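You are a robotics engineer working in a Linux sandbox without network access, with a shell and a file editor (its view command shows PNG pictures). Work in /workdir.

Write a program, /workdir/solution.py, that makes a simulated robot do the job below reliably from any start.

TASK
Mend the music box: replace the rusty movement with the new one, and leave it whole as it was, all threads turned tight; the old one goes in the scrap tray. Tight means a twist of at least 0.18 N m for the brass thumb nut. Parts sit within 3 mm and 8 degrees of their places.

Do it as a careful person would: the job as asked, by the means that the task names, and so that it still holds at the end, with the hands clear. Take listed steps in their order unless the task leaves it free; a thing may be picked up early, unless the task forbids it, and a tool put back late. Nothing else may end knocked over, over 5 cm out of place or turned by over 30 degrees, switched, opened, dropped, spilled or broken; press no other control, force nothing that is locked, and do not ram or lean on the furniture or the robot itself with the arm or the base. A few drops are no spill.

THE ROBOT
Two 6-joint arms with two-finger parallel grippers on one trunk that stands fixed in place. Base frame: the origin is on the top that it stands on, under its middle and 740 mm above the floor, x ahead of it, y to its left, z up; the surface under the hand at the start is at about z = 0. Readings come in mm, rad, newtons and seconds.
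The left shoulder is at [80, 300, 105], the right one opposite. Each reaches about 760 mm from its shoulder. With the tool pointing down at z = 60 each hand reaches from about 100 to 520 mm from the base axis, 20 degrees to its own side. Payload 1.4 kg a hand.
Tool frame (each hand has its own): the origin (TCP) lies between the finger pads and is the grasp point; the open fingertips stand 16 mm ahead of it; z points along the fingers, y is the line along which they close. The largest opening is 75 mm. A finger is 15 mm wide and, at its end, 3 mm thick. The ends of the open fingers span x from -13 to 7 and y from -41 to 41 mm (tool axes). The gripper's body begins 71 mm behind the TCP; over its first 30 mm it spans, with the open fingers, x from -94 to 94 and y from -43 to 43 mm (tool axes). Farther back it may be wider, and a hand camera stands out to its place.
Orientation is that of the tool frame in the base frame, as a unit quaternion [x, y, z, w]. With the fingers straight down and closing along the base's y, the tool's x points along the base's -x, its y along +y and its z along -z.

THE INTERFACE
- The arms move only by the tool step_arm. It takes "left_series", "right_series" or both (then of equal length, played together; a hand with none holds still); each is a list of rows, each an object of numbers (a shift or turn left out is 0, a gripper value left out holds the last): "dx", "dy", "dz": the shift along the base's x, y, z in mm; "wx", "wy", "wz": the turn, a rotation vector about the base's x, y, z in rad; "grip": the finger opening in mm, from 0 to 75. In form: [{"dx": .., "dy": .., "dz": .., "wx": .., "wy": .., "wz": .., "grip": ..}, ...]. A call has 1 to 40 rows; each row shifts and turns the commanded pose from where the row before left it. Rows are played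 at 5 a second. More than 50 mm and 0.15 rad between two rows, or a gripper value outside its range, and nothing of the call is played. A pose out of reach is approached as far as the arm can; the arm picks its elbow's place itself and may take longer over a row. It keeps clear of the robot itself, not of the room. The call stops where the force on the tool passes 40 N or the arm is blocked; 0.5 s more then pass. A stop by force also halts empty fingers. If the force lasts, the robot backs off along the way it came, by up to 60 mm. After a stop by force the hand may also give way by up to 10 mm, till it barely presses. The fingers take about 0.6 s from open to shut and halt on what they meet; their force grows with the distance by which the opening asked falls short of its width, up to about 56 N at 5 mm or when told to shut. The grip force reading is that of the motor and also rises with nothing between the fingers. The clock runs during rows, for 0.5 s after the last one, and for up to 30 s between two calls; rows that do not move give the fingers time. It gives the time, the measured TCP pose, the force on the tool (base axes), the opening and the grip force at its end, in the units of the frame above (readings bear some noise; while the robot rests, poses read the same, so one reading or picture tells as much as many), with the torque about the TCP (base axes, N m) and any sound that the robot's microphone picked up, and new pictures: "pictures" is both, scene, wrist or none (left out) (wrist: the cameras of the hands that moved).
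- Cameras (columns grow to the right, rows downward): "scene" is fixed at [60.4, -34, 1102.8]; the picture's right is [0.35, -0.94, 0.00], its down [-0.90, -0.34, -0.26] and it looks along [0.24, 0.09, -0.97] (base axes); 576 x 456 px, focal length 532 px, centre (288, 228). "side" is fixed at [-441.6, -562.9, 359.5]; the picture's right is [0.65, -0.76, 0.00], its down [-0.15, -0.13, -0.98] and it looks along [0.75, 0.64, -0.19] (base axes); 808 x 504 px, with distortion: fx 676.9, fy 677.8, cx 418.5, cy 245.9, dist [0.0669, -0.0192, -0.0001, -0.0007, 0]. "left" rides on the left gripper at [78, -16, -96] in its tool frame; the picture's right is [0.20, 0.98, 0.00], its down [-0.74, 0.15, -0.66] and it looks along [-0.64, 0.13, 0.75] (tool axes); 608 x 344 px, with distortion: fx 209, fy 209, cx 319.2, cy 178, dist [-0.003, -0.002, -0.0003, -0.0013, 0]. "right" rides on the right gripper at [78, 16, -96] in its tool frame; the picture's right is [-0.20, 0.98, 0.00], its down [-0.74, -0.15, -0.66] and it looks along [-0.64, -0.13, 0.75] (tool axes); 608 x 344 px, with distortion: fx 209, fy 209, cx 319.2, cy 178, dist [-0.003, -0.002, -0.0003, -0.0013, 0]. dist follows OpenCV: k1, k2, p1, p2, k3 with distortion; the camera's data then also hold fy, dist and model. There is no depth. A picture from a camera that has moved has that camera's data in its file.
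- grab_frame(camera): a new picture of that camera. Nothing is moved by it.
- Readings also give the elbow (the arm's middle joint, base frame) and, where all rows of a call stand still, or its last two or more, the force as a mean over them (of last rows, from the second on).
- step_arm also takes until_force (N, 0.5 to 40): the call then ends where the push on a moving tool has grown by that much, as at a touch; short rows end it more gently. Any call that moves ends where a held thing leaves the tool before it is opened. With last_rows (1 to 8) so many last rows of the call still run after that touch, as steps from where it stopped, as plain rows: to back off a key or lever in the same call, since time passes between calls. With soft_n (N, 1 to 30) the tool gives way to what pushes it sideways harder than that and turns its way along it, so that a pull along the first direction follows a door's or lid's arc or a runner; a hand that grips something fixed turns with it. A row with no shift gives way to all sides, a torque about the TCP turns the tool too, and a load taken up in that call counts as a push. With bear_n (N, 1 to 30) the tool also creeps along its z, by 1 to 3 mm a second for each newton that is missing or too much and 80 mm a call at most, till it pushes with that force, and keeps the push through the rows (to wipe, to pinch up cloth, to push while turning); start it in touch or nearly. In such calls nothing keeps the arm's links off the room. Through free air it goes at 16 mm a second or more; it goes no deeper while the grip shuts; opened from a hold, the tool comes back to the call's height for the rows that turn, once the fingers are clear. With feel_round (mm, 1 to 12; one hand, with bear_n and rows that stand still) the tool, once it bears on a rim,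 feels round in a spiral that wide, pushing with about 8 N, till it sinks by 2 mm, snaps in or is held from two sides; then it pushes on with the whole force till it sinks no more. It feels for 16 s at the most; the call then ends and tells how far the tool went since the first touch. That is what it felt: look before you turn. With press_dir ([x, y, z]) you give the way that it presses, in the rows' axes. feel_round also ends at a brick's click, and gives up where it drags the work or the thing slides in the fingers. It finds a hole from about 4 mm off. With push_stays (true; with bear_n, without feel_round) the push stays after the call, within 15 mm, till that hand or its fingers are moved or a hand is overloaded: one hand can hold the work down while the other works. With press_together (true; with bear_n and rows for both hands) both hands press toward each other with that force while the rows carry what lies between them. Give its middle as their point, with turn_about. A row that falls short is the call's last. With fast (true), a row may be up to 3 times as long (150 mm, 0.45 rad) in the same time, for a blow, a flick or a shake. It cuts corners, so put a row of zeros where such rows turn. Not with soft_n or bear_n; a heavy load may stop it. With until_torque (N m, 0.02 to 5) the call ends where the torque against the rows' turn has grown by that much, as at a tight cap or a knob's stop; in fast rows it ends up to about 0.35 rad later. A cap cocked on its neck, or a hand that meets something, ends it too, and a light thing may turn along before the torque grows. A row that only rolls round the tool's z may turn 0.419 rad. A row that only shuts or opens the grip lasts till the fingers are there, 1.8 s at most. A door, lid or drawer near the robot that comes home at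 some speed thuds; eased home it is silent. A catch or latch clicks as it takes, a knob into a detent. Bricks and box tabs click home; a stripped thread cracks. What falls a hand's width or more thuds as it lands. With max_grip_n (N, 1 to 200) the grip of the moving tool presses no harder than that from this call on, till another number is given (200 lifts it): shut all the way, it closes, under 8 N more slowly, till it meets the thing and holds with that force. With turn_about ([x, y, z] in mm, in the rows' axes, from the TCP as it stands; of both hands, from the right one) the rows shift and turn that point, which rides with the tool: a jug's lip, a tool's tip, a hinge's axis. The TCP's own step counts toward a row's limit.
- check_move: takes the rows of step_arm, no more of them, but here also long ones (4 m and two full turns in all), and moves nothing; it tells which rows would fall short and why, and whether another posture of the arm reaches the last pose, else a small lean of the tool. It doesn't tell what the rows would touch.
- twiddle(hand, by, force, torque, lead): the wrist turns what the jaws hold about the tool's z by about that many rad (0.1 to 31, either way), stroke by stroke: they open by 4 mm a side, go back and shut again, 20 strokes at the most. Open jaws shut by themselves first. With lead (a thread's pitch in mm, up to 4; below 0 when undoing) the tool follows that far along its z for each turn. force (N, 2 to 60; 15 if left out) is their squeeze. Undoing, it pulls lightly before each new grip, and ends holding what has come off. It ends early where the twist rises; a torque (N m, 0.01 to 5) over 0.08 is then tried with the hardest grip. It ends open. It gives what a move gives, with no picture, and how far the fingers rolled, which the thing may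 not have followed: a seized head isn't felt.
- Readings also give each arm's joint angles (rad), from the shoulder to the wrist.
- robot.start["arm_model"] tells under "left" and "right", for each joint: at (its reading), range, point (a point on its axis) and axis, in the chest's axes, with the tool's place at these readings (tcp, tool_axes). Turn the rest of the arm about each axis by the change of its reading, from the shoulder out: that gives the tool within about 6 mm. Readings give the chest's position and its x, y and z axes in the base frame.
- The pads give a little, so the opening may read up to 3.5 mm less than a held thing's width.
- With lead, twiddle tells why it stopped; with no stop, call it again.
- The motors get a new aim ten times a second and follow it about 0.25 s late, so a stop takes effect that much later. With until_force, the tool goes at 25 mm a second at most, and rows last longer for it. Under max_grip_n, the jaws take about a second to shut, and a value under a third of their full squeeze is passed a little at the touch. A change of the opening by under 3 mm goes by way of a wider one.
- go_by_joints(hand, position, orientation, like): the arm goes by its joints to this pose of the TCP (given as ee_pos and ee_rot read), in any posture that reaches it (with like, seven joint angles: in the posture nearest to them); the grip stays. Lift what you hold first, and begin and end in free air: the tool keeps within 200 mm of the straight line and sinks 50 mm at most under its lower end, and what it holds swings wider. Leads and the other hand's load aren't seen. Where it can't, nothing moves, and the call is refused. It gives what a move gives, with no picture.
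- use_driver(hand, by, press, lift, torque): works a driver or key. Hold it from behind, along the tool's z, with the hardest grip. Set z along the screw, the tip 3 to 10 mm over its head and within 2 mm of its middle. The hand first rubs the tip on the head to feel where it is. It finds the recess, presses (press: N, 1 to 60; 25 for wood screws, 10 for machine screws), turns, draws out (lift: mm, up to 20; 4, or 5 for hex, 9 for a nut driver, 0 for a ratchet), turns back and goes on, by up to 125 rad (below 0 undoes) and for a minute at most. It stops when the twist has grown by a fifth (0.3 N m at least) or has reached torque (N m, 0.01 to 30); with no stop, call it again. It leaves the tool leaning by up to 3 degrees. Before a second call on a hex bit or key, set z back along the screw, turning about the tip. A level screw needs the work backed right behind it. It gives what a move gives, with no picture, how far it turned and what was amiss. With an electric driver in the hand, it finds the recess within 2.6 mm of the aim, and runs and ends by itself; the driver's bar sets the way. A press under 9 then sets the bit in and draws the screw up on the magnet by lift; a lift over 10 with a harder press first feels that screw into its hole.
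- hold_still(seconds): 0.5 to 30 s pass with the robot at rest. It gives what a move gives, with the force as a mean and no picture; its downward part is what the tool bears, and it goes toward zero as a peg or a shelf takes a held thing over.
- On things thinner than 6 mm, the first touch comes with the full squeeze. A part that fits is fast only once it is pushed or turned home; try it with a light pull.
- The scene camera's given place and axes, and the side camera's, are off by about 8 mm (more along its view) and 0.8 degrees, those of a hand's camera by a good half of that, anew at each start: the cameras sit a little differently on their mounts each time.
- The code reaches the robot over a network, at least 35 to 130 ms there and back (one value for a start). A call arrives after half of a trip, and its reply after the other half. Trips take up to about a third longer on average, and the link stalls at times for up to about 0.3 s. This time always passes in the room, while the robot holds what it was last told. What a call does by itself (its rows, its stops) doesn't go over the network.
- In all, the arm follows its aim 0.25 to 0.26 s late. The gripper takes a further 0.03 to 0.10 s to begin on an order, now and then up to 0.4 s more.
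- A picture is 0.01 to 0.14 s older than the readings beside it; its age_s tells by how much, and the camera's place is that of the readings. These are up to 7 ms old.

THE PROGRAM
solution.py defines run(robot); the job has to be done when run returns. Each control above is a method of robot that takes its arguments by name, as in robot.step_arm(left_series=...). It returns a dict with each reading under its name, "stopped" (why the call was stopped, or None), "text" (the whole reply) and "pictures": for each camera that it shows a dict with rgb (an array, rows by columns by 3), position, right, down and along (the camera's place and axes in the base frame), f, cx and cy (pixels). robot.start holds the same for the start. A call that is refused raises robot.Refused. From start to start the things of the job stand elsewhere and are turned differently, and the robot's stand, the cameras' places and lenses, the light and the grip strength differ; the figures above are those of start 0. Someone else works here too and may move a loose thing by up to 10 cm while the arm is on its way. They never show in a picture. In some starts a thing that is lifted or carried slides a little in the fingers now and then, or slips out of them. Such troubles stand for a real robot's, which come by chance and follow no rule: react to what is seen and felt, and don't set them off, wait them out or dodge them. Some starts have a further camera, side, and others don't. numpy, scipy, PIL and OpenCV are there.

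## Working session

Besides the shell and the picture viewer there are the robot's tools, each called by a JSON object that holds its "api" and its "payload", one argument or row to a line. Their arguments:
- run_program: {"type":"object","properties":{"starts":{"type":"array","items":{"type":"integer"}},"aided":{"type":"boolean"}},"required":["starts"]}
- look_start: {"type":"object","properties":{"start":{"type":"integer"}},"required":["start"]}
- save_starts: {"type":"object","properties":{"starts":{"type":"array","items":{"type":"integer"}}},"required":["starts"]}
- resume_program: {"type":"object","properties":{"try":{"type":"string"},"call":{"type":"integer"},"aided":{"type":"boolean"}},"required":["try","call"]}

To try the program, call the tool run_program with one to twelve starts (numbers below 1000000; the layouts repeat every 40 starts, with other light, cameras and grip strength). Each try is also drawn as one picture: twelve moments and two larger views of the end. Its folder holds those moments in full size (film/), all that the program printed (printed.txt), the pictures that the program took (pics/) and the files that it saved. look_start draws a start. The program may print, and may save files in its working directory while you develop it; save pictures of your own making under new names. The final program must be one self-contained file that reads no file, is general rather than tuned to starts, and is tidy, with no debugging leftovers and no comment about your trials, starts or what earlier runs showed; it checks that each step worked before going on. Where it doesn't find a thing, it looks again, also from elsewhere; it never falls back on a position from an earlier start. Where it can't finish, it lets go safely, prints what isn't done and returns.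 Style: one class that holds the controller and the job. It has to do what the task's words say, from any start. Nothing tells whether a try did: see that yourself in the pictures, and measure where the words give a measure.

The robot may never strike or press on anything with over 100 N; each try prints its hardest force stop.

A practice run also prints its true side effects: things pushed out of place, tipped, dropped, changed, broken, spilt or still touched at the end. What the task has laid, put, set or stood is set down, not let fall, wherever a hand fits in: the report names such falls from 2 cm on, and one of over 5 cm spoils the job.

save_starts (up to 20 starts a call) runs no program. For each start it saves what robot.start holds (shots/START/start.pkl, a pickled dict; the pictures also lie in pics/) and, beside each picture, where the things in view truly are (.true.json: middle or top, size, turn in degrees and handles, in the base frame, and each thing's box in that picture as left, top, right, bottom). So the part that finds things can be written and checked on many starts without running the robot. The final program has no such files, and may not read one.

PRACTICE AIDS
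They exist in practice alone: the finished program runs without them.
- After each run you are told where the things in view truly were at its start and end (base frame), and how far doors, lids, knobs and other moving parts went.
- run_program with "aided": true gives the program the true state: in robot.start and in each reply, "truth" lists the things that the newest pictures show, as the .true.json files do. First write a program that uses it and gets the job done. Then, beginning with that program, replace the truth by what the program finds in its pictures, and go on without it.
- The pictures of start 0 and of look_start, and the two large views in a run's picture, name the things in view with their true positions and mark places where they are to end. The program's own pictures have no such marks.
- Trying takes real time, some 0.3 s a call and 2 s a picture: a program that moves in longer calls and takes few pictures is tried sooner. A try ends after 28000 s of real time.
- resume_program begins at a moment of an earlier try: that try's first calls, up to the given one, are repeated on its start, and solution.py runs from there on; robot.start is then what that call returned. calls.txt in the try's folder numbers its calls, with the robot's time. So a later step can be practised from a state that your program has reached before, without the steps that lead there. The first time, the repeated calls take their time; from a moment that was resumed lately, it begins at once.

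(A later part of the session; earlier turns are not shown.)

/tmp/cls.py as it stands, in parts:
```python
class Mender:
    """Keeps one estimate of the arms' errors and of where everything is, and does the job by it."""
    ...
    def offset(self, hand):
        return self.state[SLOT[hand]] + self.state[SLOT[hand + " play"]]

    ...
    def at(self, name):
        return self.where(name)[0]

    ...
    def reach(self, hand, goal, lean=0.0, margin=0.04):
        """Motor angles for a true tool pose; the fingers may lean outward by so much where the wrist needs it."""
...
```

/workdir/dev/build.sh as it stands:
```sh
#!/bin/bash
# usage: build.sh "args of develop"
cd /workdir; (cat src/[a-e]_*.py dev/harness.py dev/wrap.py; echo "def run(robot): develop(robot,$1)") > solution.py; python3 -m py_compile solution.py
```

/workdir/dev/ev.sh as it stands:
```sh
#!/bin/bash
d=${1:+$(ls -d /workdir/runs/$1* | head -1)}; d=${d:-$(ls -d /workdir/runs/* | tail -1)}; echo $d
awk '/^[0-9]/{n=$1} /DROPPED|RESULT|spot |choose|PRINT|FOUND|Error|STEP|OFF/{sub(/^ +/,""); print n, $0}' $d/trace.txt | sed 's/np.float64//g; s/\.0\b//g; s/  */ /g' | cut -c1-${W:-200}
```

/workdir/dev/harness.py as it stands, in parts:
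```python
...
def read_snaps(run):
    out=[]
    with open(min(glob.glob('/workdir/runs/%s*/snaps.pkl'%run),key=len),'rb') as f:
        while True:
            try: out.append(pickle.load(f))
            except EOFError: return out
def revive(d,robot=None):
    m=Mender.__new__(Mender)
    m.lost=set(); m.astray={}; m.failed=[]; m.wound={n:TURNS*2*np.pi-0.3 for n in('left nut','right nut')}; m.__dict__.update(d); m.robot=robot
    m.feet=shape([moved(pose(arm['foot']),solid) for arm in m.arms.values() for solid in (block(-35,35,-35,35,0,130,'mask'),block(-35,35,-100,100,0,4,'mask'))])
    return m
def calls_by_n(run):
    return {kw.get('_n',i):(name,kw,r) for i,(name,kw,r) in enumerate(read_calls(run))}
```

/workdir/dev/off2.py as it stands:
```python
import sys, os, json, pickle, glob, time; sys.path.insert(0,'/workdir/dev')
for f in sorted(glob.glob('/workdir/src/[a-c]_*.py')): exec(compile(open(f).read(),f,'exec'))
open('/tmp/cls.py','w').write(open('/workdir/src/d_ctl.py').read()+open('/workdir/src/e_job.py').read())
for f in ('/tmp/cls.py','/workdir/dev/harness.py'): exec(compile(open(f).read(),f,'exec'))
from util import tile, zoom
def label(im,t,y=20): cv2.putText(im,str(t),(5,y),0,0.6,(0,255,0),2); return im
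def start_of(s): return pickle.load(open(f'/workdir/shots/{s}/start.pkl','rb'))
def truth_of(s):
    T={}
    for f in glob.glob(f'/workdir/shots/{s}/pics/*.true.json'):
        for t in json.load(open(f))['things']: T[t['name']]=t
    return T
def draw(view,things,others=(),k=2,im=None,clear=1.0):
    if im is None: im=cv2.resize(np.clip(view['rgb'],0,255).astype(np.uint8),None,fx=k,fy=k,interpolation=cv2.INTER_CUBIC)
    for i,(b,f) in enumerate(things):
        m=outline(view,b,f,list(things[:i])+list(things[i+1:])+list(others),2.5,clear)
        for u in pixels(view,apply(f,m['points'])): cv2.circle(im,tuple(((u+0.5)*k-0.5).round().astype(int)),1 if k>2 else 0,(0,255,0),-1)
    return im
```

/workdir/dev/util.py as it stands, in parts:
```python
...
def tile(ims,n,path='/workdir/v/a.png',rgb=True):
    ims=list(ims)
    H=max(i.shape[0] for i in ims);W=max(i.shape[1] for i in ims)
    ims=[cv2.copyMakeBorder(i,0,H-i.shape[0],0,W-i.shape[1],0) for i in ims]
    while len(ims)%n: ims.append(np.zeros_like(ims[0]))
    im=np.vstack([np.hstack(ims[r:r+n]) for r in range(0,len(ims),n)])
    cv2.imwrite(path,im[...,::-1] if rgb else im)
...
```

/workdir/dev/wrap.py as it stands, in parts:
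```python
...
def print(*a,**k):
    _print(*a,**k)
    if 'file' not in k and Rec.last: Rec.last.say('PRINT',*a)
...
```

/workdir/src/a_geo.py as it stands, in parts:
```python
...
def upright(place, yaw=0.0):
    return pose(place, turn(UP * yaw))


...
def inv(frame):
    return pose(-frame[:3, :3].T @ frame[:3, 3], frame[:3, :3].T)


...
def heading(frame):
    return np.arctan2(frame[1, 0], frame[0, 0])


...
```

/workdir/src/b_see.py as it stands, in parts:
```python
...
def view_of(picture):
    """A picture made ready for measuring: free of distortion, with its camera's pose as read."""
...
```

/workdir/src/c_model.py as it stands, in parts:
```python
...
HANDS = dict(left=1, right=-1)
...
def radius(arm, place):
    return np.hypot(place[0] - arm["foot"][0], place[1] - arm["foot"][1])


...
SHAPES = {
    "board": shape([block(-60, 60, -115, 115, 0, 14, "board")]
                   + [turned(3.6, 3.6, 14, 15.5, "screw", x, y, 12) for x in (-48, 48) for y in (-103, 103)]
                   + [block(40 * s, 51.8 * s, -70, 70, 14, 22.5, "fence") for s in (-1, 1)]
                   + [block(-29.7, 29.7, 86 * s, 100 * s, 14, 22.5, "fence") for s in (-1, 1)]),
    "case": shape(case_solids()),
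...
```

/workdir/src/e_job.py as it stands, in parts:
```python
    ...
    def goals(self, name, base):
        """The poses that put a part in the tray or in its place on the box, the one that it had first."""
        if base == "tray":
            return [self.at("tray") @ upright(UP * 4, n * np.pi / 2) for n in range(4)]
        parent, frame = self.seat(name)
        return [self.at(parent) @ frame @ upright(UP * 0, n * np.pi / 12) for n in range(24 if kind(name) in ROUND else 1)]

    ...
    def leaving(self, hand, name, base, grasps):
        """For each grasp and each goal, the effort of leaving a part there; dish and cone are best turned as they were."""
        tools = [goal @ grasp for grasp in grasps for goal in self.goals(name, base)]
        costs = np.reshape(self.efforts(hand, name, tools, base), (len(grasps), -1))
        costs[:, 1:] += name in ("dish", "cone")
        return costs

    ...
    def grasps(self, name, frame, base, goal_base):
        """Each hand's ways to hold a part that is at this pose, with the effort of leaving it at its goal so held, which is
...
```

{"api": "run_program", "payload": {
  "starts": [1024,1027,1029,1032,1034,1035,1036,1037,1039,1015,1010,1013]
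}}

```text
start 1024: the program ran to its end; ended at 994 s after 500 calls; force stops 0; side effects: none; picture: runs/037_start1024/film.png
truly, at the start (base frame, mm): new movement middle [143.0, -4.0, 37.0], turned -86.0 degrees; pale wooden cover middle [290.0, -20.0, 58.0], turned -90.0 degrees; silver ring dish middle [290.0, -20.0, 70.0], turned -90.0 degrees; pink ring cone middle [290.0, -20.0, 103.0], turned -90.0 degrees; brass thumb nut middle [290.0, 47.0, 69.0], turned -90.0 degrees; brass thumb nut middle [290.0, -87.0, 69.0], turned -90.0 degrees; music scrap top [372.0, -248.0, 4.0], turned -96.0 degrees; scrap tray middle [372.0, -248.0, 11.0], turned -96.0 degrees; blue parts mat middle [240.0, -230.0, 3.0], turned -90.0 degrees; music box case middle [290.0, -20.0, 44.0], turned -90.0 degrees; leaflet middle [556.0, 20.0, 133.0], turned -91.0 degrees
truly, at the end (base frame, mm): new movement middle [290.0, -33.0, 59.0], turned -91.0 degrees; pale wooden cover middle [290.0, -21.0, 58.0], turned -91.0 degrees; silver ring dish middle [291.0, -20.0, 69.0], turned -92.0 degrees; pink ring cone middle [291.0, -20.0, 103.0], turned -91.0 degrees; brass thumb nut middle [291.0, 47.0, 69.0], turned -40.0 degrees; brass thumb nut middle [289.0, -87.0, 69.0], turned -76.0 degrees; rusty movement middle [374.0, -249.0, 41.0], turned -96.0 degrees; music scrap top [372.0, -248.0, 4.0], turned -96.0 degrees; blue parts mat middle [240.0, -230.0, 3.0], turned -90.0 degrees; scrap tray middle [372.0, -248.0, 11.0], turned -96.0 degrees
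The music box is mended.

start 1027: the program ran to its end; ended at 1116 s after 533 calls; force stops 0; side effects: none; picture: runs/037_start1027/film.png
truly, at the start (base frame, mm): new movement middle [212.0, 149.0, 37.0], turned -43.0 degrees; pale wooden cover middle [340.0, 130.0, 58.0], turned -90.0 degrees; silver ring dish middle [340.0, 130.0, 70.0], turned -90.0 degrees; pink ring cone middle [340.0, 130.0, 103.0], turned -90.0 degrees; brass thumb nut middle [340.0, 197.0, 69.0], turned -90.0 degrees; brass thumb nut middle [340.0, 63.0, 69.0], turned -90.0 degrees; music scrap top [487.0, -116.0, 4.0], turned -99.0 degrees; music box case middle [340.0, 130.0, 44.0], turned -90.0 degrees; leaflet middle [606.0, 205.0, 133.0], turned -94.0 degrees; scrap tray middle [487.0, -116.0, 11.0], turned -99.0 degrees; blue parts mat middle [290.0, -80.0, 3.0], turned -90.0 degrees
truly, at the end (base frame, mm): new movement middle [340.0, 116.0, 59.0], turned -90.0 degrees; pale wooden cover middle [340.0, 130.0, 58.0], turned -90.0 degrees; silver ring dish middle [340.0, 129.0, 69.0], turned -93.0 degrees; pink ring cone middle [340.0, 129.0, 103.0], turned -92.0 degrees; brass thumb nut middle [341.0, 197.0, 69.0], turned -72.0 degrees; brass thumb nut middle [340.0, 63.0, 69.0], turned -59.0 degrees; rusty movement middle [487.0, -114.0, 41.0], turned -9.0 degrees; music scrap top [487.0, -116.0, 4.0], turned -99.0 degrees; music box case middle [340.0, 130.0, 44.0], turned -90.0 degrees
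Trying again: a move ended early: stopped in row 8 (right hand): the held thing left the tool; the commanded pose is now the measured one
The music box is mended.

start 1029: the program ran to its end; ended at 1071 s after 522 calls; force stops 0; side effects: none; picture: runs/037_start1029/film.png
truly, at the start (base frame, mm): new movement middle [231.0, -267.0, 40.0], turned 153.0 degrees; pale wooden cover middle [340.0, -20.0, 58.0], turned -90.0 degrees; silver ring dish middle [340.0, -20.0, 70.0], turned -90.0 degrees; pink ring cone middle [340.0, -20.0, 103.0], turned -90.0 degrees; brass thumb nut middle [340.0, 47.0, 69.0], turned -90.0 degrees; brass thumb nut middle [340.0, -87.0, 69.0], turned -90.0 degrees; music scrap top [431.0, -229.0, 4.0], turned -95.0 degrees; scrap tray middle [431.0, -229.0, 11.0], turned -95.0 degrees; blue parts mat middle [301.0, -230.0, 2.0], turned -80.0 degrees; music box case middle [340.0, -20.0, 44.0], turned -90.0 degrees; leaflet middle [628.0, -71.0, 133.0], turned -89.0 degrees
truly, at the end (base frame, mm): new movement middle [340.0, -33.0, 59.0], turned -90.0 degrees; pale wooden cover middle [339.0, -21.0, 58.0], turned -91.0 degrees; silver ring dish middle [340.0, -20.0, 69.0], turned -94.0 degrees; pink ring cone middle [340.0, -20.0, 103.0], turned -92.0 degrees; brass thumb nut middle [341.0, 47.0, 69.0], turned -75.0 degrees; brass thumb nut middle [339.0, -87.0, 69.0], turned -44.0 degrees; rusty movement middle [430.0, -232.0, 41.0], turned -96.0 degrees; music scrap top [431.0, -229.0, 4.0], turned -95.0 degrees; blue parts mat middle [301.0, -230.0, 3.0], turned -80.0 degrees; scrap tray middle [431.0, -229.0, 11.0], turned -95.0 degrees
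The music box is mended.

start 1032: the program ran to its end; ended at 953 s after 481 calls; force stops 0; side effects: none; picture: runs/037_start1032/film.png
truly, at the start (base frame, mm): new movement middle [143.0, -134.0, 42.0], turned -159.0 degrees; pale wooden cover middle [190.0, 30.0, 58.0], turned -90.0 degrees; silver ring dish middle [190.0, 30.0, 70.0], turned -90.0 degrees; pink ring cone middle [190.0, 30.0, 103.0], turned -90.0 degrees; brass thumb nut middle [190.0, 97.0, 69.0], turned -90.0 degrees; brass thumb nut middle [190.0, -37.0, 69.0], turned -90.0 degrees; music scrap top [284.0, -237.0, 4.0], turned -105.0 degrees; scrap tray middle [284.0, -237.0, 11.0], turned -105.0 degrees; leaflet middle [475.0, 66.0, 133.0], turned -90.0 degrees; music box case middle [190.0, 30.0, 44.0], turned -90.0 degrees; blue parts mat middle [128.0, -154.0, 2.0], turned -106.0 degrees
truly, at the end (base frame, mm): new movement middle [190.0, 16.0, 59.0], turned -90.0 degrees; pale wooden cover middle [190.0, 30.0, 58.0], turned -91.0 degrees; silver ring dish middle [190.0, 29.0, 69.0], turned -90.0 degrees; pink ring cone middle [190.0, 29.0, 103.0], turned -91.0 degrees; brass thumb nut middle [191.0, 97.0, 69.0], turned -120.0 degrees; brass thumb nut middle [189.0, -37.0, 69.0], turned -157.0 degrees; rusty movement middle [285.0, -237.0, 41.0], turned -105.0 degrees; music scrap top [284.0, -237.0, 4.0], turned -105.0 degrees; scrap tray middle [284.0, -237.0, 11.0], turned -105.0 degrees; blue parts mat middle [128.0, -154.0, 3.0], turned -106.0 degrees
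The music box is mended.

start 1034: the program ran to its end; ended at 958 s after 476 calls; force stops 0; side effects: none; picture: runs/037_start1034/film.png
truly, at the start (base frame, mm): new movement middle [262.0, -132.0, 42.0], turned -28.0 degrees; pale wooden cover middle [340.0, 80.0, 58.0], turned -90.0 degrees; silver ring dish middle [340.0, 80.0, 70.0], turned -90.0 degrees; pink ring cone middle [340.0, 80.0, 103.0], turned -90.0 degrees; brass thumb nut middle [340.0, 147.0, 69.0], turned -90.0 degrees; brass thumb nut middle [340.0, 13.0, 69.0], turned -90.0 degrees; music scrap top [411.0, -194.0, 4.0], turned -74.0 degrees; scrap tray middle [411.0, -194.0, 11.0], turned -74.0 degrees; leaflet middle [589.0, 194.0, 133.0], turned -99.0 degrees; music box case middle [340.0, 80.0, 44.0], turned -90.0 degrees; blue parts mat middle [273.0, -118.0, 2.0], turned -96.0 degrees
truly, at the end (base frame, mm): new movement middle [340.0, 66.0, 59.0], turned -91.0 degrees; pale wooden cover middle [340.0, 80.0, 58.0], turned -91.0 degrees; silver ring dish middle [340.0, 79.0, 70.0], turned -90.0 degrees; pink ring cone middle [340.0, 79.0, 103.0], turned -90.0 degrees; brass thumb nut middle [341.0, 147.0, 69.0], turned -71.0 degrees; brass thumb nut middle [339.0, 13.0, 69.0], turned -101.0 degrees; rusty movement middle [411.0, -197.0, 41.0], turned -75.0 degrees; music scrap top [411.0, -194.0, 4.0], turned -74.0 degrees; scrap tray middle [411.0, -194.0, 11.0], turned -74.0 degrees; blue parts mat middle [273.0, -118.0, 3.0], turned -96.0 degrees; music box case middle [340.0, 80.0, 44.0], turned -91.0 degrees
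The music box is mended.

start 1035: the program ran to its end; ended at 1033 s after 490 calls; force stops 0; side effects: none; picture: runs/037_start1035/film.png
truly, at the start (base frame, mm): new movement middle [398.0, 19.0, 37.0], turned 165.0 degrees; pale wooden cover middle [290.0, 80.0, 58.0], turned -90.0 degrees; silver ring dish middle [290.0, 80.0, 70.0], turned -90.0 degrees; pink ring cone middle [290.0, 80.0, 103.0], turned -90.0 degrees; brass thumb nut middle [290.0, 147.0, 69.0], turned -90.0 degrees; brass thumb nut middle [290.0, 13.0, 69.0], turned -90.0 degrees; music scrap top [361.0, -194.0, 4.0], turned -92.0 degrees; scrap tray middle [361.0, -194.0, 11.0], turned -92.0 degrees; music box case middle [290.0, 80.0, 44.0], turned -90.0 degrees; blue parts mat middle [240.0, -130.0, 3.0], turned -90.0 degrees; leaflet middle [564.0, 66.0, 133.0], turned -88.0 degrees
truly, at the end (base frame, mm): new movement middle [290.0, 67.0, 59.0], turned -90.0 degrees; pale wooden cover middle [290.0, 79.0, 58.0], turned -91.0 degrees; silver ring dish middle [290.0, 80.0, 69.0], turned -91.0 degrees; pink ring cone middle [290.0, 79.0, 103.0], turned -91.0 degrees; brass thumb nut middle [291.0, 147.0, 69.0], turned -72.0 degrees; brass thumb nut middle [290.0, 13.0, 69.0], turned -97.0 degrees; rusty movement middle [360.0, -197.0, 41.0], turned 177.0 degrees; music scrap top [361.0, -194.0, 4.0], turned -92.0 degrees; scrap tray middle [361.0, -194.0, 11.0], turned -92.0 degrees; blue parts mat middle [240.0, -130.0, 3.0], turned -90.0 degrees; music box case middle [290.0, 80.0, 44.0], turned -90.0 degrees
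The music box is mended.

start 1036: the program ran to its end; ended at 456 s after 198 calls; force stops 0; side effects: none; picture: runs/037_start1036/film.png
truly, at the start (base frame, mm): new movement middle [195.0, 51.0, 42.0], turned 111.0 degrees; pale wooden cover middle [340.0, 180.0, 58.0], turned -90.0 degrees; silver ring dish middle [340.0, 180.0, 70.0], turned -90.0 degrees; pink ring cone middle [340.0, 180.0, 103.0], turned -90.0 degrees; brass thumb nut middle [340.0, 247.0, 69.0], turned -90.0 degrees; brass thumb nut middle [340.0, 113.0, 69.0], turned -90.0 degrees; music scrap top [430.0, -83.0, 4.0], turned -121.0 degrees; music box case middle [340.0, 180.0, 44.0], turned -90.0 degrees; leaflet middle [591.0, 263.0, 133.0], turned -78.0 degrees; scrap tray middle [430.0, -83.0, 11.0], turned -121.0 degrees; blue parts mat middle [214.0, 72.0, 2.0], turned -74.0 degrees
truly, at the end (base frame, mm): new movement middle [195.0, 51.0, 42.0], turned 111.0 degrees; pale wooden cover middle [255.0, 475.0, 4.0], turned -158.0 degrees; silver ring dish middle [406.0, 352.0, 6.0], turned -113.0 degrees; pink ring cone middle [331.0, 351.0, 28.0], turned -91.0 degrees; brass thumb nut middle [281.0, 400.0, 7.0], turned -16.0 degrees; brass thumb nut middle [357.0, 423.0, 7.0], turned -35.0 degrees; rusty movement middle [155.0, 523.0, 37.0], turned -157.0 degrees; music scrap top [430.0, -83.0, 4.0], turned -121.0 degrees; music box case middle [339.0, 179.0, 44.0], turned -90.0 degrees; blue parts mat middle [214.0, 72.0, 2.0], turned -74.0 degrees; leaflet middle [594.0, 262.0, 133.0], turned -79.0 degrees
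Trying again: there is no free spot for the rusty movement
Trying again: there is no free spot for the rusty movement
Trying again: there is no free spot for the rusty movement
Trying again: there is no free spot for the rusty movement
Trying again: there is no free spot for the rusty movement
Trying again: there is no free spot for the rusty movement
Trying again: there is no free spot for the rusty movement
Trying again: there is no free spot for the rusty movement
Trying again: there is no free spot for the rusty movement
Trying again: there is no free spot for the rusty movement
Trying again: there is no free spot for the rusty movement
Trying again: there is no free spot for the rusty movement
Trying again: there is no free spot for the rusty movement
Trying again: there is no free spot for the rusty movement
Trying again: there is no free spot for the rusty movement
Trying again: there is no free spot for the rusty movement
Trying again: there is no free spot for the rusty movement
Trying again: there is no free spot for the rusty movement
Trying again: there is no free spot for the rusty movement
Trying again: there is no free spot for the rusty movement
Trying again: there is no free spot for the rusty movement
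Trying again: there is no free spot for the rusty movement
Trying again: there is no free spot for the rusty movement
Trying again: there is no free spot for the rusty movement
Trying again: there is no free spot for the rusty movement
Trying again: there is no free spot for the rusty movement
Trying again: there is no free spot for the rusty movement
Trying again: there is no free spot for the rusty movement
Trying again: there is no free spot for the rusty movement
Trying again: there is no free spot for the rusty movement
Trying again: there is no free spot for the rusty movement
Trying again: there is no free spot for the rusty movement
Trying again: there is no free spot for the rusty movement
Trying again: there is no free spot for the rusty movement
Trying again: there is no free spot for the rusty movement
Stopped, as the rusty movement couldn't be moved. Not done: scrap the rusty movement; fit the new movement; fit the cover; fit the right nut; tighten the right nut; fit the left nut; tighten the left nut; fit the dish; fit the cone; clear the hands.

start 1037: the program ran to its end; ended at 995 s after 481 calls; force stops 0; side effects: none; picture: runs/037_start1037/film.png
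truly, at the start (base frame, mm): new movement middle [159.0, -112.0, 37.0], turned -63.0 degrees; pale wooden cover middle [340.0, 30.0, 58.0], turned -90.0 degrees; silver ring dish middle [340.0, 30.0, 70.0], turned -90.0 degrees; pink ring cone middle [340.0, 30.0, 103.0], turned -90.0 degrees; brass thumb nut middle [340.0, 97.0, 69.0], turned -90.0 degrees; brass thumb nut middle [340.0, -37.0, 69.0], turned -90.0 degrees; music scrap top [430.0, -181.0, 4.0], turned -78.0 degrees; scrap tray middle [430.0, -181.0, 11.0], turned -78.0 degrees; blue parts mat middle [290.0, -180.0, 3.0], turned -90.0 degrees; music box case middle [340.0, 30.0, 44.0], turned -90.0 degrees; leaflet middle [617.0, -19.0, 133.0], turned -89.0 degrees
truly, at the end (base frame, mm): new movement middle [340.0, 17.0, 59.0], turned -91.0 degrees; pale wooden cover middle [340.0, 30.0, 58.0], turned -90.0 degrees; silver ring dish middle [340.0, 30.0, 69.0], turned -92.0 degrees; pink ring cone middle [340.0, 30.0, 103.0], turned -95.0 degrees; brass thumb nut middle [341.0, 97.0, 69.0], turned -87.0 degrees; brass thumb nut middle [339.0, -37.0, 69.0], turned -26.0 degrees; rusty movement middle [431.0, -182.0, 41.0], turned -78.0 degrees; music scrap top [430.0, -181.0, 4.0], turned -78.0 degrees; blue parts mat middle [290.0, -180.0, 3.0], turned -90.0 degrees; scrap tray middle [430.0, -181.0, 11.0], turned -78.0 degrees
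The music box is mended.

start 1039: the program ran to its end; ended at 1250 s after 604 calls; force stops 0; side effects: none; picture: runs/037_start1039/film.png
truly, at the start (base frame, mm): new movement middle [175.0, -67.0, 37.0], turned 132.0 degrees; pale wooden cover middle [340.0, -20.0, 58.0], turned -90.0 degrees; silver ring dish middle [340.0, -20.0, 70.0], turned -90.0 degrees; pink ring cone middle [340.0, -20.0, 103.0], turned -90.0 degrees; brass thumb nut middle [340.0, 47.0, 69.0], turned -90.0 degrees; brass thumb nut middle [340.0, -87.0, 69.0], turned -90.0 degrees; music scrap top [433.0, -267.0, 4.0], turned -83.0 degrees; scrap tray middle [433.0, -267.0, 11.0], turned -83.0 degrees; blue parts mat middle [290.0, -230.0, 3.0], turned -90.0 degrees; music box case middle [340.0, -20.0, 44.0], turned -90.0 degrees; leaflet middle [622.0, -59.0, 133.0], turned -88.0 degrees
truly, at the end (base frame, mm): new movement middle [340.0, -33.0, 59.0], turned -90.0 degrees; pale wooden cover middle [340.0, -21.0, 58.0], turned -90.0 degrees; silver ring dish middle [340.0, -19.0, 70.0], turned -92.0 degrees; pink ring cone middle [339.0, -20.0, 103.0], turned -92.0 degrees; brass thumb nut middle [341.0, 47.0, 69.0], turned -77.0 degrees; brass thumb nut middle [340.0, -87.0, 69.0], turned -71.0 degrees; rusty movement middle [433.0, -269.0, 41.0], turned -83.0 degrees; music scrap top [433.0, -267.0, 4.0], turned -83.0 degrees; blue parts mat middle [290.0, -230.0, 3.0], turned -90.0 degrees; scrap tray middle [433.0, -267.0, 11.0], turned -83.0 degrees
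Trying again: the new movement doesn't go in
Trying again: a move ended early: stopped in row 5 (right hand): the held thing left the tool; the commanded pose is now the measured one
Trying again: a move ended early: stopped in row 8 (left hand): the held thing left the tool; the commanded pose is now the measured one
The music box is mended.

start 1015: the program ran to its end; ended at 1170 s after 527 calls; force stops 0; side effects: none; picture: runs/037_start1015/film.png
truly, at the start (base frame, mm): new movement middle [25.0, -146.0, 42.0], turned -98.0 degrees; pale wooden cover middle [190.0, 30.0, 58.0], turned -90.0 degrees; silver ring dish middle [190.0, 30.0, 70.0], turned -90.0 degrees; pink ring cone middle [190.0, 30.0, 103.0], turned -90.0 degrees; brass thumb nut middle [190.0, 97.0, 69.0], turned -90.0 degrees; brass thumb nut middle [190.0, -37.0, 69.0], turned -90.0 degrees; music scrap top [192.0, -232.0, 4.0], turned -89.0 degrees; scrap tray middle [192.0, -232.0, 11.0], turned -89.0 degrees; leaflet middle [463.0, 86.0, 133.0], turned -96.0 degrees; music box case middle [190.0, 30.0, 44.0], turned -90.0 degrees; blue parts mat middle [64.0, -172.0, 2.0], turned -99.0 degrees
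truly, at the end (base frame, mm): new movement middle [189.0, 16.0, 59.0], turned -91.0 degrees; pale wooden cover middle [190.0, 29.0, 58.0], turned -91.0 degrees; silver ring dish middle [189.0, 29.0, 70.0], turned -92.0 degrees; pink ring cone middle [189.0, 29.0, 103.0], turned -92.0 degrees; brass thumb nut middle [191.0, 97.0, 69.0], turned -104.0 degrees; brass thumb nut middle [189.0, -37.0, 69.0], turned -34.0 degrees; rusty movement middle [191.0, -234.0, 41.0], turned -179.0 degrees; music scrap top [192.0, -232.0, 4.0], turned -89.0 degrees; scrap tray middle [192.0, -232.0, 11.0], turned -89.0 degrees; blue parts mat middle [64.0, -172.0, 3.0], turned -99.0 degrees; white stock tub middle [518.0, -794.0, 35.0], turned -90.0 degrees
Trying again: a move ended early: stopped in row 11 (right hand): the held thing left the tool; the commanded pose is now the measured one
Trying again: a move ended early: stopped in row 7 (right hand): the held thing left the tool; the commanded pose is now the measured one
Trying again: a move ended early: stopped in row 5 (right hand): the held thing left the tool; the commanded pose is now the measured one
The music box is mended.

start 1010: the program ran to its end; ended at 1051 s after 501 calls; force stops 0; side effects: none; picture: runs/037_start1010/film.png
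truly, at the start (base frame, mm): new movement middle [39.0, -130.0, 37.0], turned -5.0 degrees; pale wooden cover middle [240.0, 30.0, 58.0], turned -90.0 degrees; silver ring dish middle [240.0, 30.0, 70.0], turned -90.0 degrees; pink ring cone middle [240.0, 30.0, 103.0], turned -90.0 degrees; brass thumb nut middle [240.0, 97.0, 69.0], turned -90.0 degrees; brass thumb nut middle [240.0, -37.0, 69.0], turned -90.0 degrees; music scrap top [390.0, -193.0, 4.0], turned -118.0 degrees; scrap tray middle [390.0, -193.0, 11.0], turned -118.0 degrees; leaflet middle [479.0, 164.0, 133.0], turned -100.0 degrees; blue parts mat middle [190.0, -180.0, 3.0], turned -90.0 degrees; music box case middle [240.0, 30.0, 44.0], turned -90.0 degrees
truly, at the end (base frame, mm): new movement middle [240.0, 16.0, 59.0], turned -90.0 degrees; pale wooden cover middle [240.0, 30.0, 58.0], turned -91.0 degrees; silver ring dish middle [240.0, 29.0, 69.0], turned -90.0 degrees; pink ring cone middle [241.0, 29.0, 103.0], turned -89.0 degrees; brass thumb nut middle [241.0, 97.0, 69.0], turned -42.0 degrees; brass thumb nut middle [239.0, -37.0, 69.0], turned -131.0 degrees; rusty movement middle [390.0, -196.0, 41.0], turned -118.0 degrees; music scrap top [390.0, -193.0, 4.0], turned -118.0 degrees; blue parts mat middle [190.0, -180.0, 3.0], turned -90.0 degrees; scrap tray middle [390.0, -193.0, 11.0], turned -118.0 degrees; leaflet middle [479.0, 164.0, 133.0], turned -100.0 degrees
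The music box is mended.

start 1013: the program ran to its end; ended at 1134 s after 549 calls; force stops 0; side effects: none; picture: runs/037_start1013/film.png
truly, at the start (base frame, mm): new movement middle [60.0, -97.0, 37.0], turned 18.0 degrees; pale wooden cover middle [290.0, 30.0, 58.0], turned -90.0 degrees; silver ring dish middle [290.0, 30.0, 70.0], turned -90.0 degrees; pink ring cone middle [290.0, 30.0, 103.0], turned -90.0 degrees; brass thumb nut middle [290.0, 97.0, 69.0], turned -90.0 degrees; brass thumb nut middle [290.0, -37.0, 69.0], turned -90.0 degrees; music scrap top [432.0, -189.0, 4.0], turned -94.0 degrees; scrap tray middle [432.0, -189.0, 11.0], turned -94.0 degrees; leaflet middle [485.0, 121.0, 133.0], turned -93.0 degrees; blue parts mat middle [240.0, -180.0, 3.0], turned -90.0 degrees; music box case middle [290.0, 30.0, 44.0], turned -90.0 degrees
truly, at the end (base frame, mm): new movement middle [290.0, 16.0, 59.0], turned -90.0 degrees; pale wooden cover middle [290.0, 30.0, 58.0], turned -90.0 degrees; silver ring dish middle [290.0, 29.0, 70.0], turned -94.0 degrees; pink ring cone middle [290.0, 29.0, 103.0], turned -90.0 degrees; brass thumb nut middle [291.0, 97.0, 69.0], turned -77.0 degrees; brass thumb nut middle [289.0, -37.0, 69.0], turned -133.0 degrees; rusty movement middle [431.0, -188.0, 41.0], turned 88.0 degrees; music scrap top [432.0, -189.0, 4.0], turned -94.0 degrees; blue parts mat middle [240.0, -180.0, 3.0], turned -90.0 degrees; scrap tray middle [432.0, -189.0, 11.0], turned -94.0 degrees; leaflet middle [485.0, 121.0, 133.0], turned -93.0 degrees
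Trying again: the cover doesn't sit in its place
The music box is mended.
```

```bash
cd /workdir; cat dev/dry.py; dev/build.sh "stop=7"
```

```text
exec(open('/workdir/dev/off2.py').read())
class Fake:
    Refused=KeyError
    def __init__(s,st):
        s.start=st; s.now={k:v for k,v in st.items() if k not in('pictures','arm_model')}; s.arms={h:arm_of(st,h) for h in HANDS}
        s.q={h:np.array(st[h+'_joint angles'])[JOINTS] for h in HANDS}; s.cmd={h:pose(st[h+'_ee_pos'],Rotation.from_quat(st[h+'_ee_rot']).as_matrix()) for h in HANDS}; s.log=[]; s.worst=(99,)
    def step_arm(s,**k):
        h='left' if 'left_series' in k else 'right'; path=[]
        for r in k[h+'_series']:
            c=s.cmd[h]; s.cmd[h]=pose(c[:3,3]+[r.get(a,0) for a in('dx','dy','dz')],turn([r.get(a,0) for a in('wx','wy','wz')])@c[:3,:3])
            s.q[h]=joints_for(s.arms[h],s.cmd[h],s.q[h]); path.append(s.q[h]); R=s.arms[h]['range']; assert min((s.q[h]-R[:,0]).min(),(R[:,1]-s.q[h]).min())>-0.01
            if 'grip' in r: s.now[h+'_grip_width']=r['grip']
        m=s.m
        if s.watch:
            room=m.room(h,path,s.now[h+'_grip_width'])
            if room<s.worst[0] and s.label!='find the things': s.worst=(int(room),s.label,[k for k in m.frames if k in SHAPES and m.root(k)!=h and gap(apply(np.array([forward(m.arms[h],j+m.offset(h))[0] for j in path]),hand_points(s.now[h+'_grip_width'])),[m.thing(k)])<room+1])
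        f=s.cmd[h]; q=np.zeros(7); q[JOINTS]=s.q[h]
        s.now=dict(s.now,**{h+'_ee_pos':f[:3,3],h+'_ee_rot':Rotation.from_matrix(f[:3,:3]).as_quat(),h+'_joint angles':q,'stopped':None,'text':'','t':s.now['t']+0.6+0.2*len(path),h+'_wrist_torque':[0,0,0.5]})
        return s.now
    def check_move(s,**k): return {}
class Dry(Mender):
    def look(s,h,*n): return {k:1.0 for k in SHAPES}
    def play(s,h,path,grip=None,rest=0,free=False,**k): return Mender.play(s,h,path,grip,rest,False,**k)
    def confirm(s,h,n): return True
    def calibrate(s,h):
        ok=[s.peek(h,s.at('board')[:3,3],sw,b,170) for sw,b in((0,130),(0.9,60),(-0.9,40))]; assert all(ok),ok; s.calibrated.add(h); s.state[SLOT[h]]=OFF
    def grip(s,h,n,f=None): s.robot.now[h+'_grip_width']=GRIPS[kind(n)][3]; s.robot.now[h+'_grip_force']=20; s.now=s.robot.now; s.robot.log.append(h[0].upper()) if s.robot.log[-1:]!=[h[0].upper()] else 0
    def travel(s,h,goal,grip=None,lean=0.0):
        s.robot.watch=True; Mender.travel(s,h,goal,grip,lean); s.robot.watch=False
    def release(s,h,n,p):
        Mender.release(s,h,n,p)
        if p: s.frames[n][2,3]=s.seat(n)[1][2,3]+THREAD*(kind(n)=='nut')
        else: s.robot.log.append('%s(%d,%d)'%(n.split()[0][:3],*s.at(n)[:2,3]))
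    def inspect(s,*a): pass
    def case_stands(s,*a): return True
    def search(s,n): raise KeyboardInterrupt('search '+n)
    def know(s,n,b,f,sp):
        if b is None: s.frames[n]=f
    def tighten(s,n):
        h,lo,hi=s.come_to(n,1); s.roll(h,n,hi,lo); s.frames[n]=s.seat(n)[1]; s.slide(h,raised(s.at(h),22),lean=0.5); s.robot.log.append('%s%.1f'%(h[0],hi-lo))
    def choose(s,n,gb):
        h,g=Mender.choose(s,n,gb); r=radius(s.arms[h],(s.at(n)@g)[:3,3]); l=np.pi-tilt(s.at(n)@g)
        if n=='new movement' and (r<190 or l>0.2): s.robot.log.append('[r%d l%.1f]'%(r,l))
        return h,g
    def prepare(s):
        T=s.T; P=lambda t,dy=0,z=0: upright(t['centre'][:2]+[z],np.radians(t['yaw']+dy))
        s.enter('board',None,P(T['music box case'],90),[0]*6); s.enter('case','board',CASE,[0]*6)
        for p in SEATS:
            if p!='new movement': s.enter(p,*s.seat(p),[0]*6)
        for n,t,dy in(('tray','scrap tray',0),('mat','blue parts mat',0),('leaflet','leaflet',90),('new movement','new movement',0)): s.enter(n,None,P(T[t],dy,T[t]['foot_top_z'][0]),[0]*6)
        for h in HANDS: s.park(h); s.drag[h]*=0
OFF=np.array(eval(os.environ.get('OFF','[0]*6')),float)
for n in map(int,sys.argv[1:]):
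    t0=time.time(); r=Fake(start_of(n)); m=r.m=Dry(r); m.T=truth_of(n); r.watch=False
    for h in HANDS: m.drag[h]*=0
    try:
        for r.label,step in m.steps(): step()
    except BaseException as e: print(n,'FAIL',r.label,repr(e)); traceback.print_exc() if not isinstance(e,(RuntimeError,KeyboardInterrupt)) else 0
    print(n,'t%d cpu%d'%(r.now['t'],time.time()-t0),r.worst,' '.join(r.log),flush=True)
```

{"api": "run_program", "payload": {
  "starts": [1036],
  "aided": true
}}

```text
start 1036: the program ran to its end; ended at 418 s after 191 calls; force stops 0; side effects: music rusty is still touched; picture: runs/038_start1036/film.png
truly, at the start (base frame, mm): new movement middle [195.0, 51.0, 42.0], turned 111.0 degrees; pale wooden cover middle [340.0, 180.0, 58.0], turned -90.0 degrees; silver ring dish middle [340.0, 180.0, 70.0], turned -90.0 degrees; pink ring cone middle [340.0, 180.0, 103.0], turned -90.0 degrees; brass thumb nut middle [340.0, 247.0, 69.0], turned -90.0 degrees; brass thumb nut middle [340.0, 113.0, 69.0], turned -90.0 degrees; music scrap top [430.0, -83.0, 4.0], turned -121.0 degrees; music box case middle [340.0, 180.0, 44.0], turned -90.0 degrees; leaflet middle [591.0, 263.0, 133.0], turned -78.0 degrees; scrap tray middle [430.0, -83.0, 11.0], turned -121.0 degrees; blue parts mat middle [214.0, 72.0, 2.0], turned -74.0 degrees
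truly, at the end (base frame, mm): new movement middle [195.0, 51.0, 42.0], turned 111.0 degrees; pale wooden cover middle [232.0, 473.0, 4.0], turned -112.0 degrees; silver ring dish middle [382.0, 398.0, 6.0], turned -68.0 degrees; pink ring cone middle [331.0, 348.0, 28.0], turned -90.0 degrees; brass thumb nut middle [279.0, 397.0, 7.0], turned -10.0 degrees; brass thumb nut middle [330.0, 472.0, 7.0], turned -33.0 degrees; rusty movement middle [340.0, 167.0, 94.0], turned -89.0 degrees; music scrap top [430.0, -83.0, 4.0], turned -121.0 degrees; music box case middle [340.0, 179.0, 44.0], turned -90.0 degrees; blue parts mat middle [214.0, 72.0, 2.0], turned -74.0 degrees; leaflet middle [591.0, 263.0, 133.0], turned -78.0 degrees; scrap tray middle [430.0, -83.0, 11.0], turned -121.0 degrees
Trying again: there is no free spot for the rusty movement
Trying again: there is no free spot for the rusty movement
Trying again: there is no free spot for the rusty movement
Trying again: there is no free spot for the rusty movement
Trying again: there is no free spot for the rusty movement
Trying again: there is no free spot for the rusty movement
Trying again: there is no free spot for the rusty movement
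Trying again: there is no free spot for the rusty movement
Trying again: there is no free spot for the rusty movement
Trying again: there is no free spot for the rusty movement
Trying again: there is no free spot for the rusty movement
Trying again: there is no free spot for the rusty movement
Trying again: there is no free spot for the rusty movement
Trying again: there is no free spot for the rusty movement
Trying again: there is no free spot for the rusty movement
Trying again: there is no free spot for the rusty movement
Trying again: there is no free spot for the rusty movement
Trying again: there is no free spot for the rusty movement
Trying again: there is no free spot for the rusty movement
Trying again: there is no free spot for the rusty movement
Trying again: there is no free spot for the rusty movement
Trying again: there is no free spot for the rusty movement
Trying again: there is no free spot for the rusty movement
Trying again: there is no free spot for the rusty movement
Trying again: there is no free spot for the rusty movement
Trying again: there is no free spot for the rusty movement
Trying again: there is no free spot for the rusty movement
Trying again: there is no free spot for the rusty movement
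Trying again: there is no free spot for the rusty movement
Trying again: there is no free spot for the rusty movement
Trying again: there is no free spot for the rusty movement
Trying again: there is no free spot for the rusty movement
Trying again: there is no free spot for the rusty movement
Trying again: there is no free spot for the rusty movement
Trying again: there is no free spot for the rusty movement
FAILED scrap the rusty movement
```

```bash
cd /workdir; W=150 dev/ev.sh | uniq -f1 | tail -12
```

```text
99 free spot [285. 400. 0.03] 2.50
105 STEP 4 take off the right nut call 105 t 239.8 real 337 cpu 72
162 free spot [335. 475. 0.03] 2.10
168 STEP 5 take off the cover call 168 t 374 real 507 cpu 80
168 choose cover left yaw 1.57 lean 0.00
178 free spot [235. 475. 0.] -0.39
184 STEP 6 scrap the rusty movement call 184 t 404.3 real 547 cpu 83
184 choose rusty movement left yaw 1.32 lean 0.00
191 PRINT Trying again: there is no free spot for the rusty movement
191 raise RuntimeError("the %s couldn't be moved" % name)
191 RuntimeError: the rusty movement couldn't be moved
191 PRINT FAILED scrap the rusty movement
```

```bash
cd /workdir; export OMP_NUM_THREADS=1 OPENBLAS_NUM_THREADS=1; cat > /tmp/f.py <<'EOF'
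exec(open('/workdir/dev/off2.py').read())
S=read_snaps('038_start1036'); m=revive(S[-1][2]); name='rusty movement'
for n in ('board','tray','mat','leaflet','new movement'): print(n,m.at(n)[:3,3].round(),'%.0f'%np.degrees(heading(m.at(n))))
for h in HANDS: print(h,np.degrees(m.offset(h)),m.at(h)[:3,3])
print(m.frames[name])
W=m.grasps(name,np.eye(4),None,'tray')
for h in W: print(h,np.round(sorted(w[0] for w in W[h])[:8],2))
arm=m.arms['right']
for g in m.goals(name,'tray'):
    print(g[:3,3].round(),[ (m.reach('right',g@w[1]) is not None) for w in W['right']].count(True), radius(arm,g[:3,3]), radius(m.arms['left'],g[:3,3]))
print(m.leaving('left',name,'tray',[inv(m.frames[name])]))
EOF
python3 /tmp/f.py
```

```text
board [345. 180.  -0.] 0
tray [432. -83.   0.] 57
mat [219.  74.  -0.] -74
leaflet [499.  73.   0.] 0
new movement [202.  54.  -0.] 111
left [-0.19  0.23 -0.75 -0.26 -0.05  1.43] [346.1  181.76  96.13]
right [0. 0. 0. 0. 0. 0.] [ 205.6 -488.1  149. ]
[[ 0.97 -0.26  0.02 14.54]
 [-0.26 -0.97  0.   -3.51]
 [ 0.02 -0.01 -1.   36.67]
 [ 0.    0.    0.    1.  ]]
left [6. 6. 6. 6. 6. 6. 6. 6.]
right [6.3 6.3 6.3 6.3 6.3 6.3 6.3 6.3]
[432. -83.   4.] 45 430.210325562843 533.8183955021806
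[432. -83.   4.] 45 430.210325562843 533.8183955021806
[432. -83.   4.] 45 430.210325562843 533.8183955021806
[432. -83.   4.] 45 430.210325562843 533.8183955021806
[[inf inf inf inf]]
```

```bash
cd /workdir; export OMP_NUM_THREADS=1 OPENBLAS_NUM_THREADS=1; grep -a "spot scene\|spot side" runs/038_start1036/trace.txt | cut -c1-160; cat dev/surv.py; cat > /tmp/f.py <<'EOF'
exec(open('/workdir/dev/off2.py').read())
C=calls_by_n('038_start1036'); S=read_snaps('038_start1036'); st=C[0][2]; print(list(st['pictures']))
m=Mender(type('R',(),dict(start=st,Refused=KeyError))); d=[s for s in S if s[1]=='step 1'][0][2]; m2=revive(d)
v=view_of(st['pictures']['scene']); back=inv(m.at('scene camera'))
ims=[draw(v,[(SHAPES['leaflet'],back@f)],k=1) for f in (m2.at('leaflet'),upright((591,263,0),np.radians(12)))]
tile(ims,2)
EOF
python3 /tmp/f.py
```

```text
    spot scene board True top 0.67,0.51/0 0.66,0.50/0 cpu 7 [340. 176.  -0.] -0 tilt 0 truth []
    spot scene tray True top 0.85,0.44/0 0.83,0.39/0 cpu 12 [427. -87.   0.] 57 tilt 0 truth []
    spot scene mat True top 0.53,0.35/0 0.53,0.36/0 cpu 16 [215.  70.  -0.] -74 tilt 0 truth []
    spot scene leaflet True top 0.25,0.75/0 0.25,0.75/0 cpu 20 [494.  69.   0.] 0 tilt 0 truth []
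    spot scene new movement True top 0.67,0.38/0 0.66,0.39/0 cpu 52 [197.  50.  -0.] 111 tilt 0 truth []
exec(open('/workdir/dev/fo.py').read())
for s in map(int,sys.argv[1:]):
    st=start_of(s); T=truth_of(s)
    class R: start=st
    m=Mender(R); t=time.process_time(); miss=m.survey({'scene':view_of(st['pictures']['scene'])}); out=[]
    for n,t_,dy,per in (('board','music box case',90,180),('tray','scrap tray',0,180),('mat','blue parts mat',0,90),('leaflet','leaflet',90,180),('new movement','new movement',0,360)):
        if n in m.frames:
            e=np.linalg.norm(m.at(n)[:2,3]-T[t_]['centre'][:2]); a=(np.degrees(heading(m.at(n)))-T[t_]['yaw']-dy+per/2)%per-per/2
            if e>45 or abs(a)>15: out.append('%s %.0f %.0f'%(n,e,a))
    if out or miss: print(s,'missing',miss,'off',out,flush=True)
print('cpu',time.process_time())
['scene', 'right', 'left', 'side']
```

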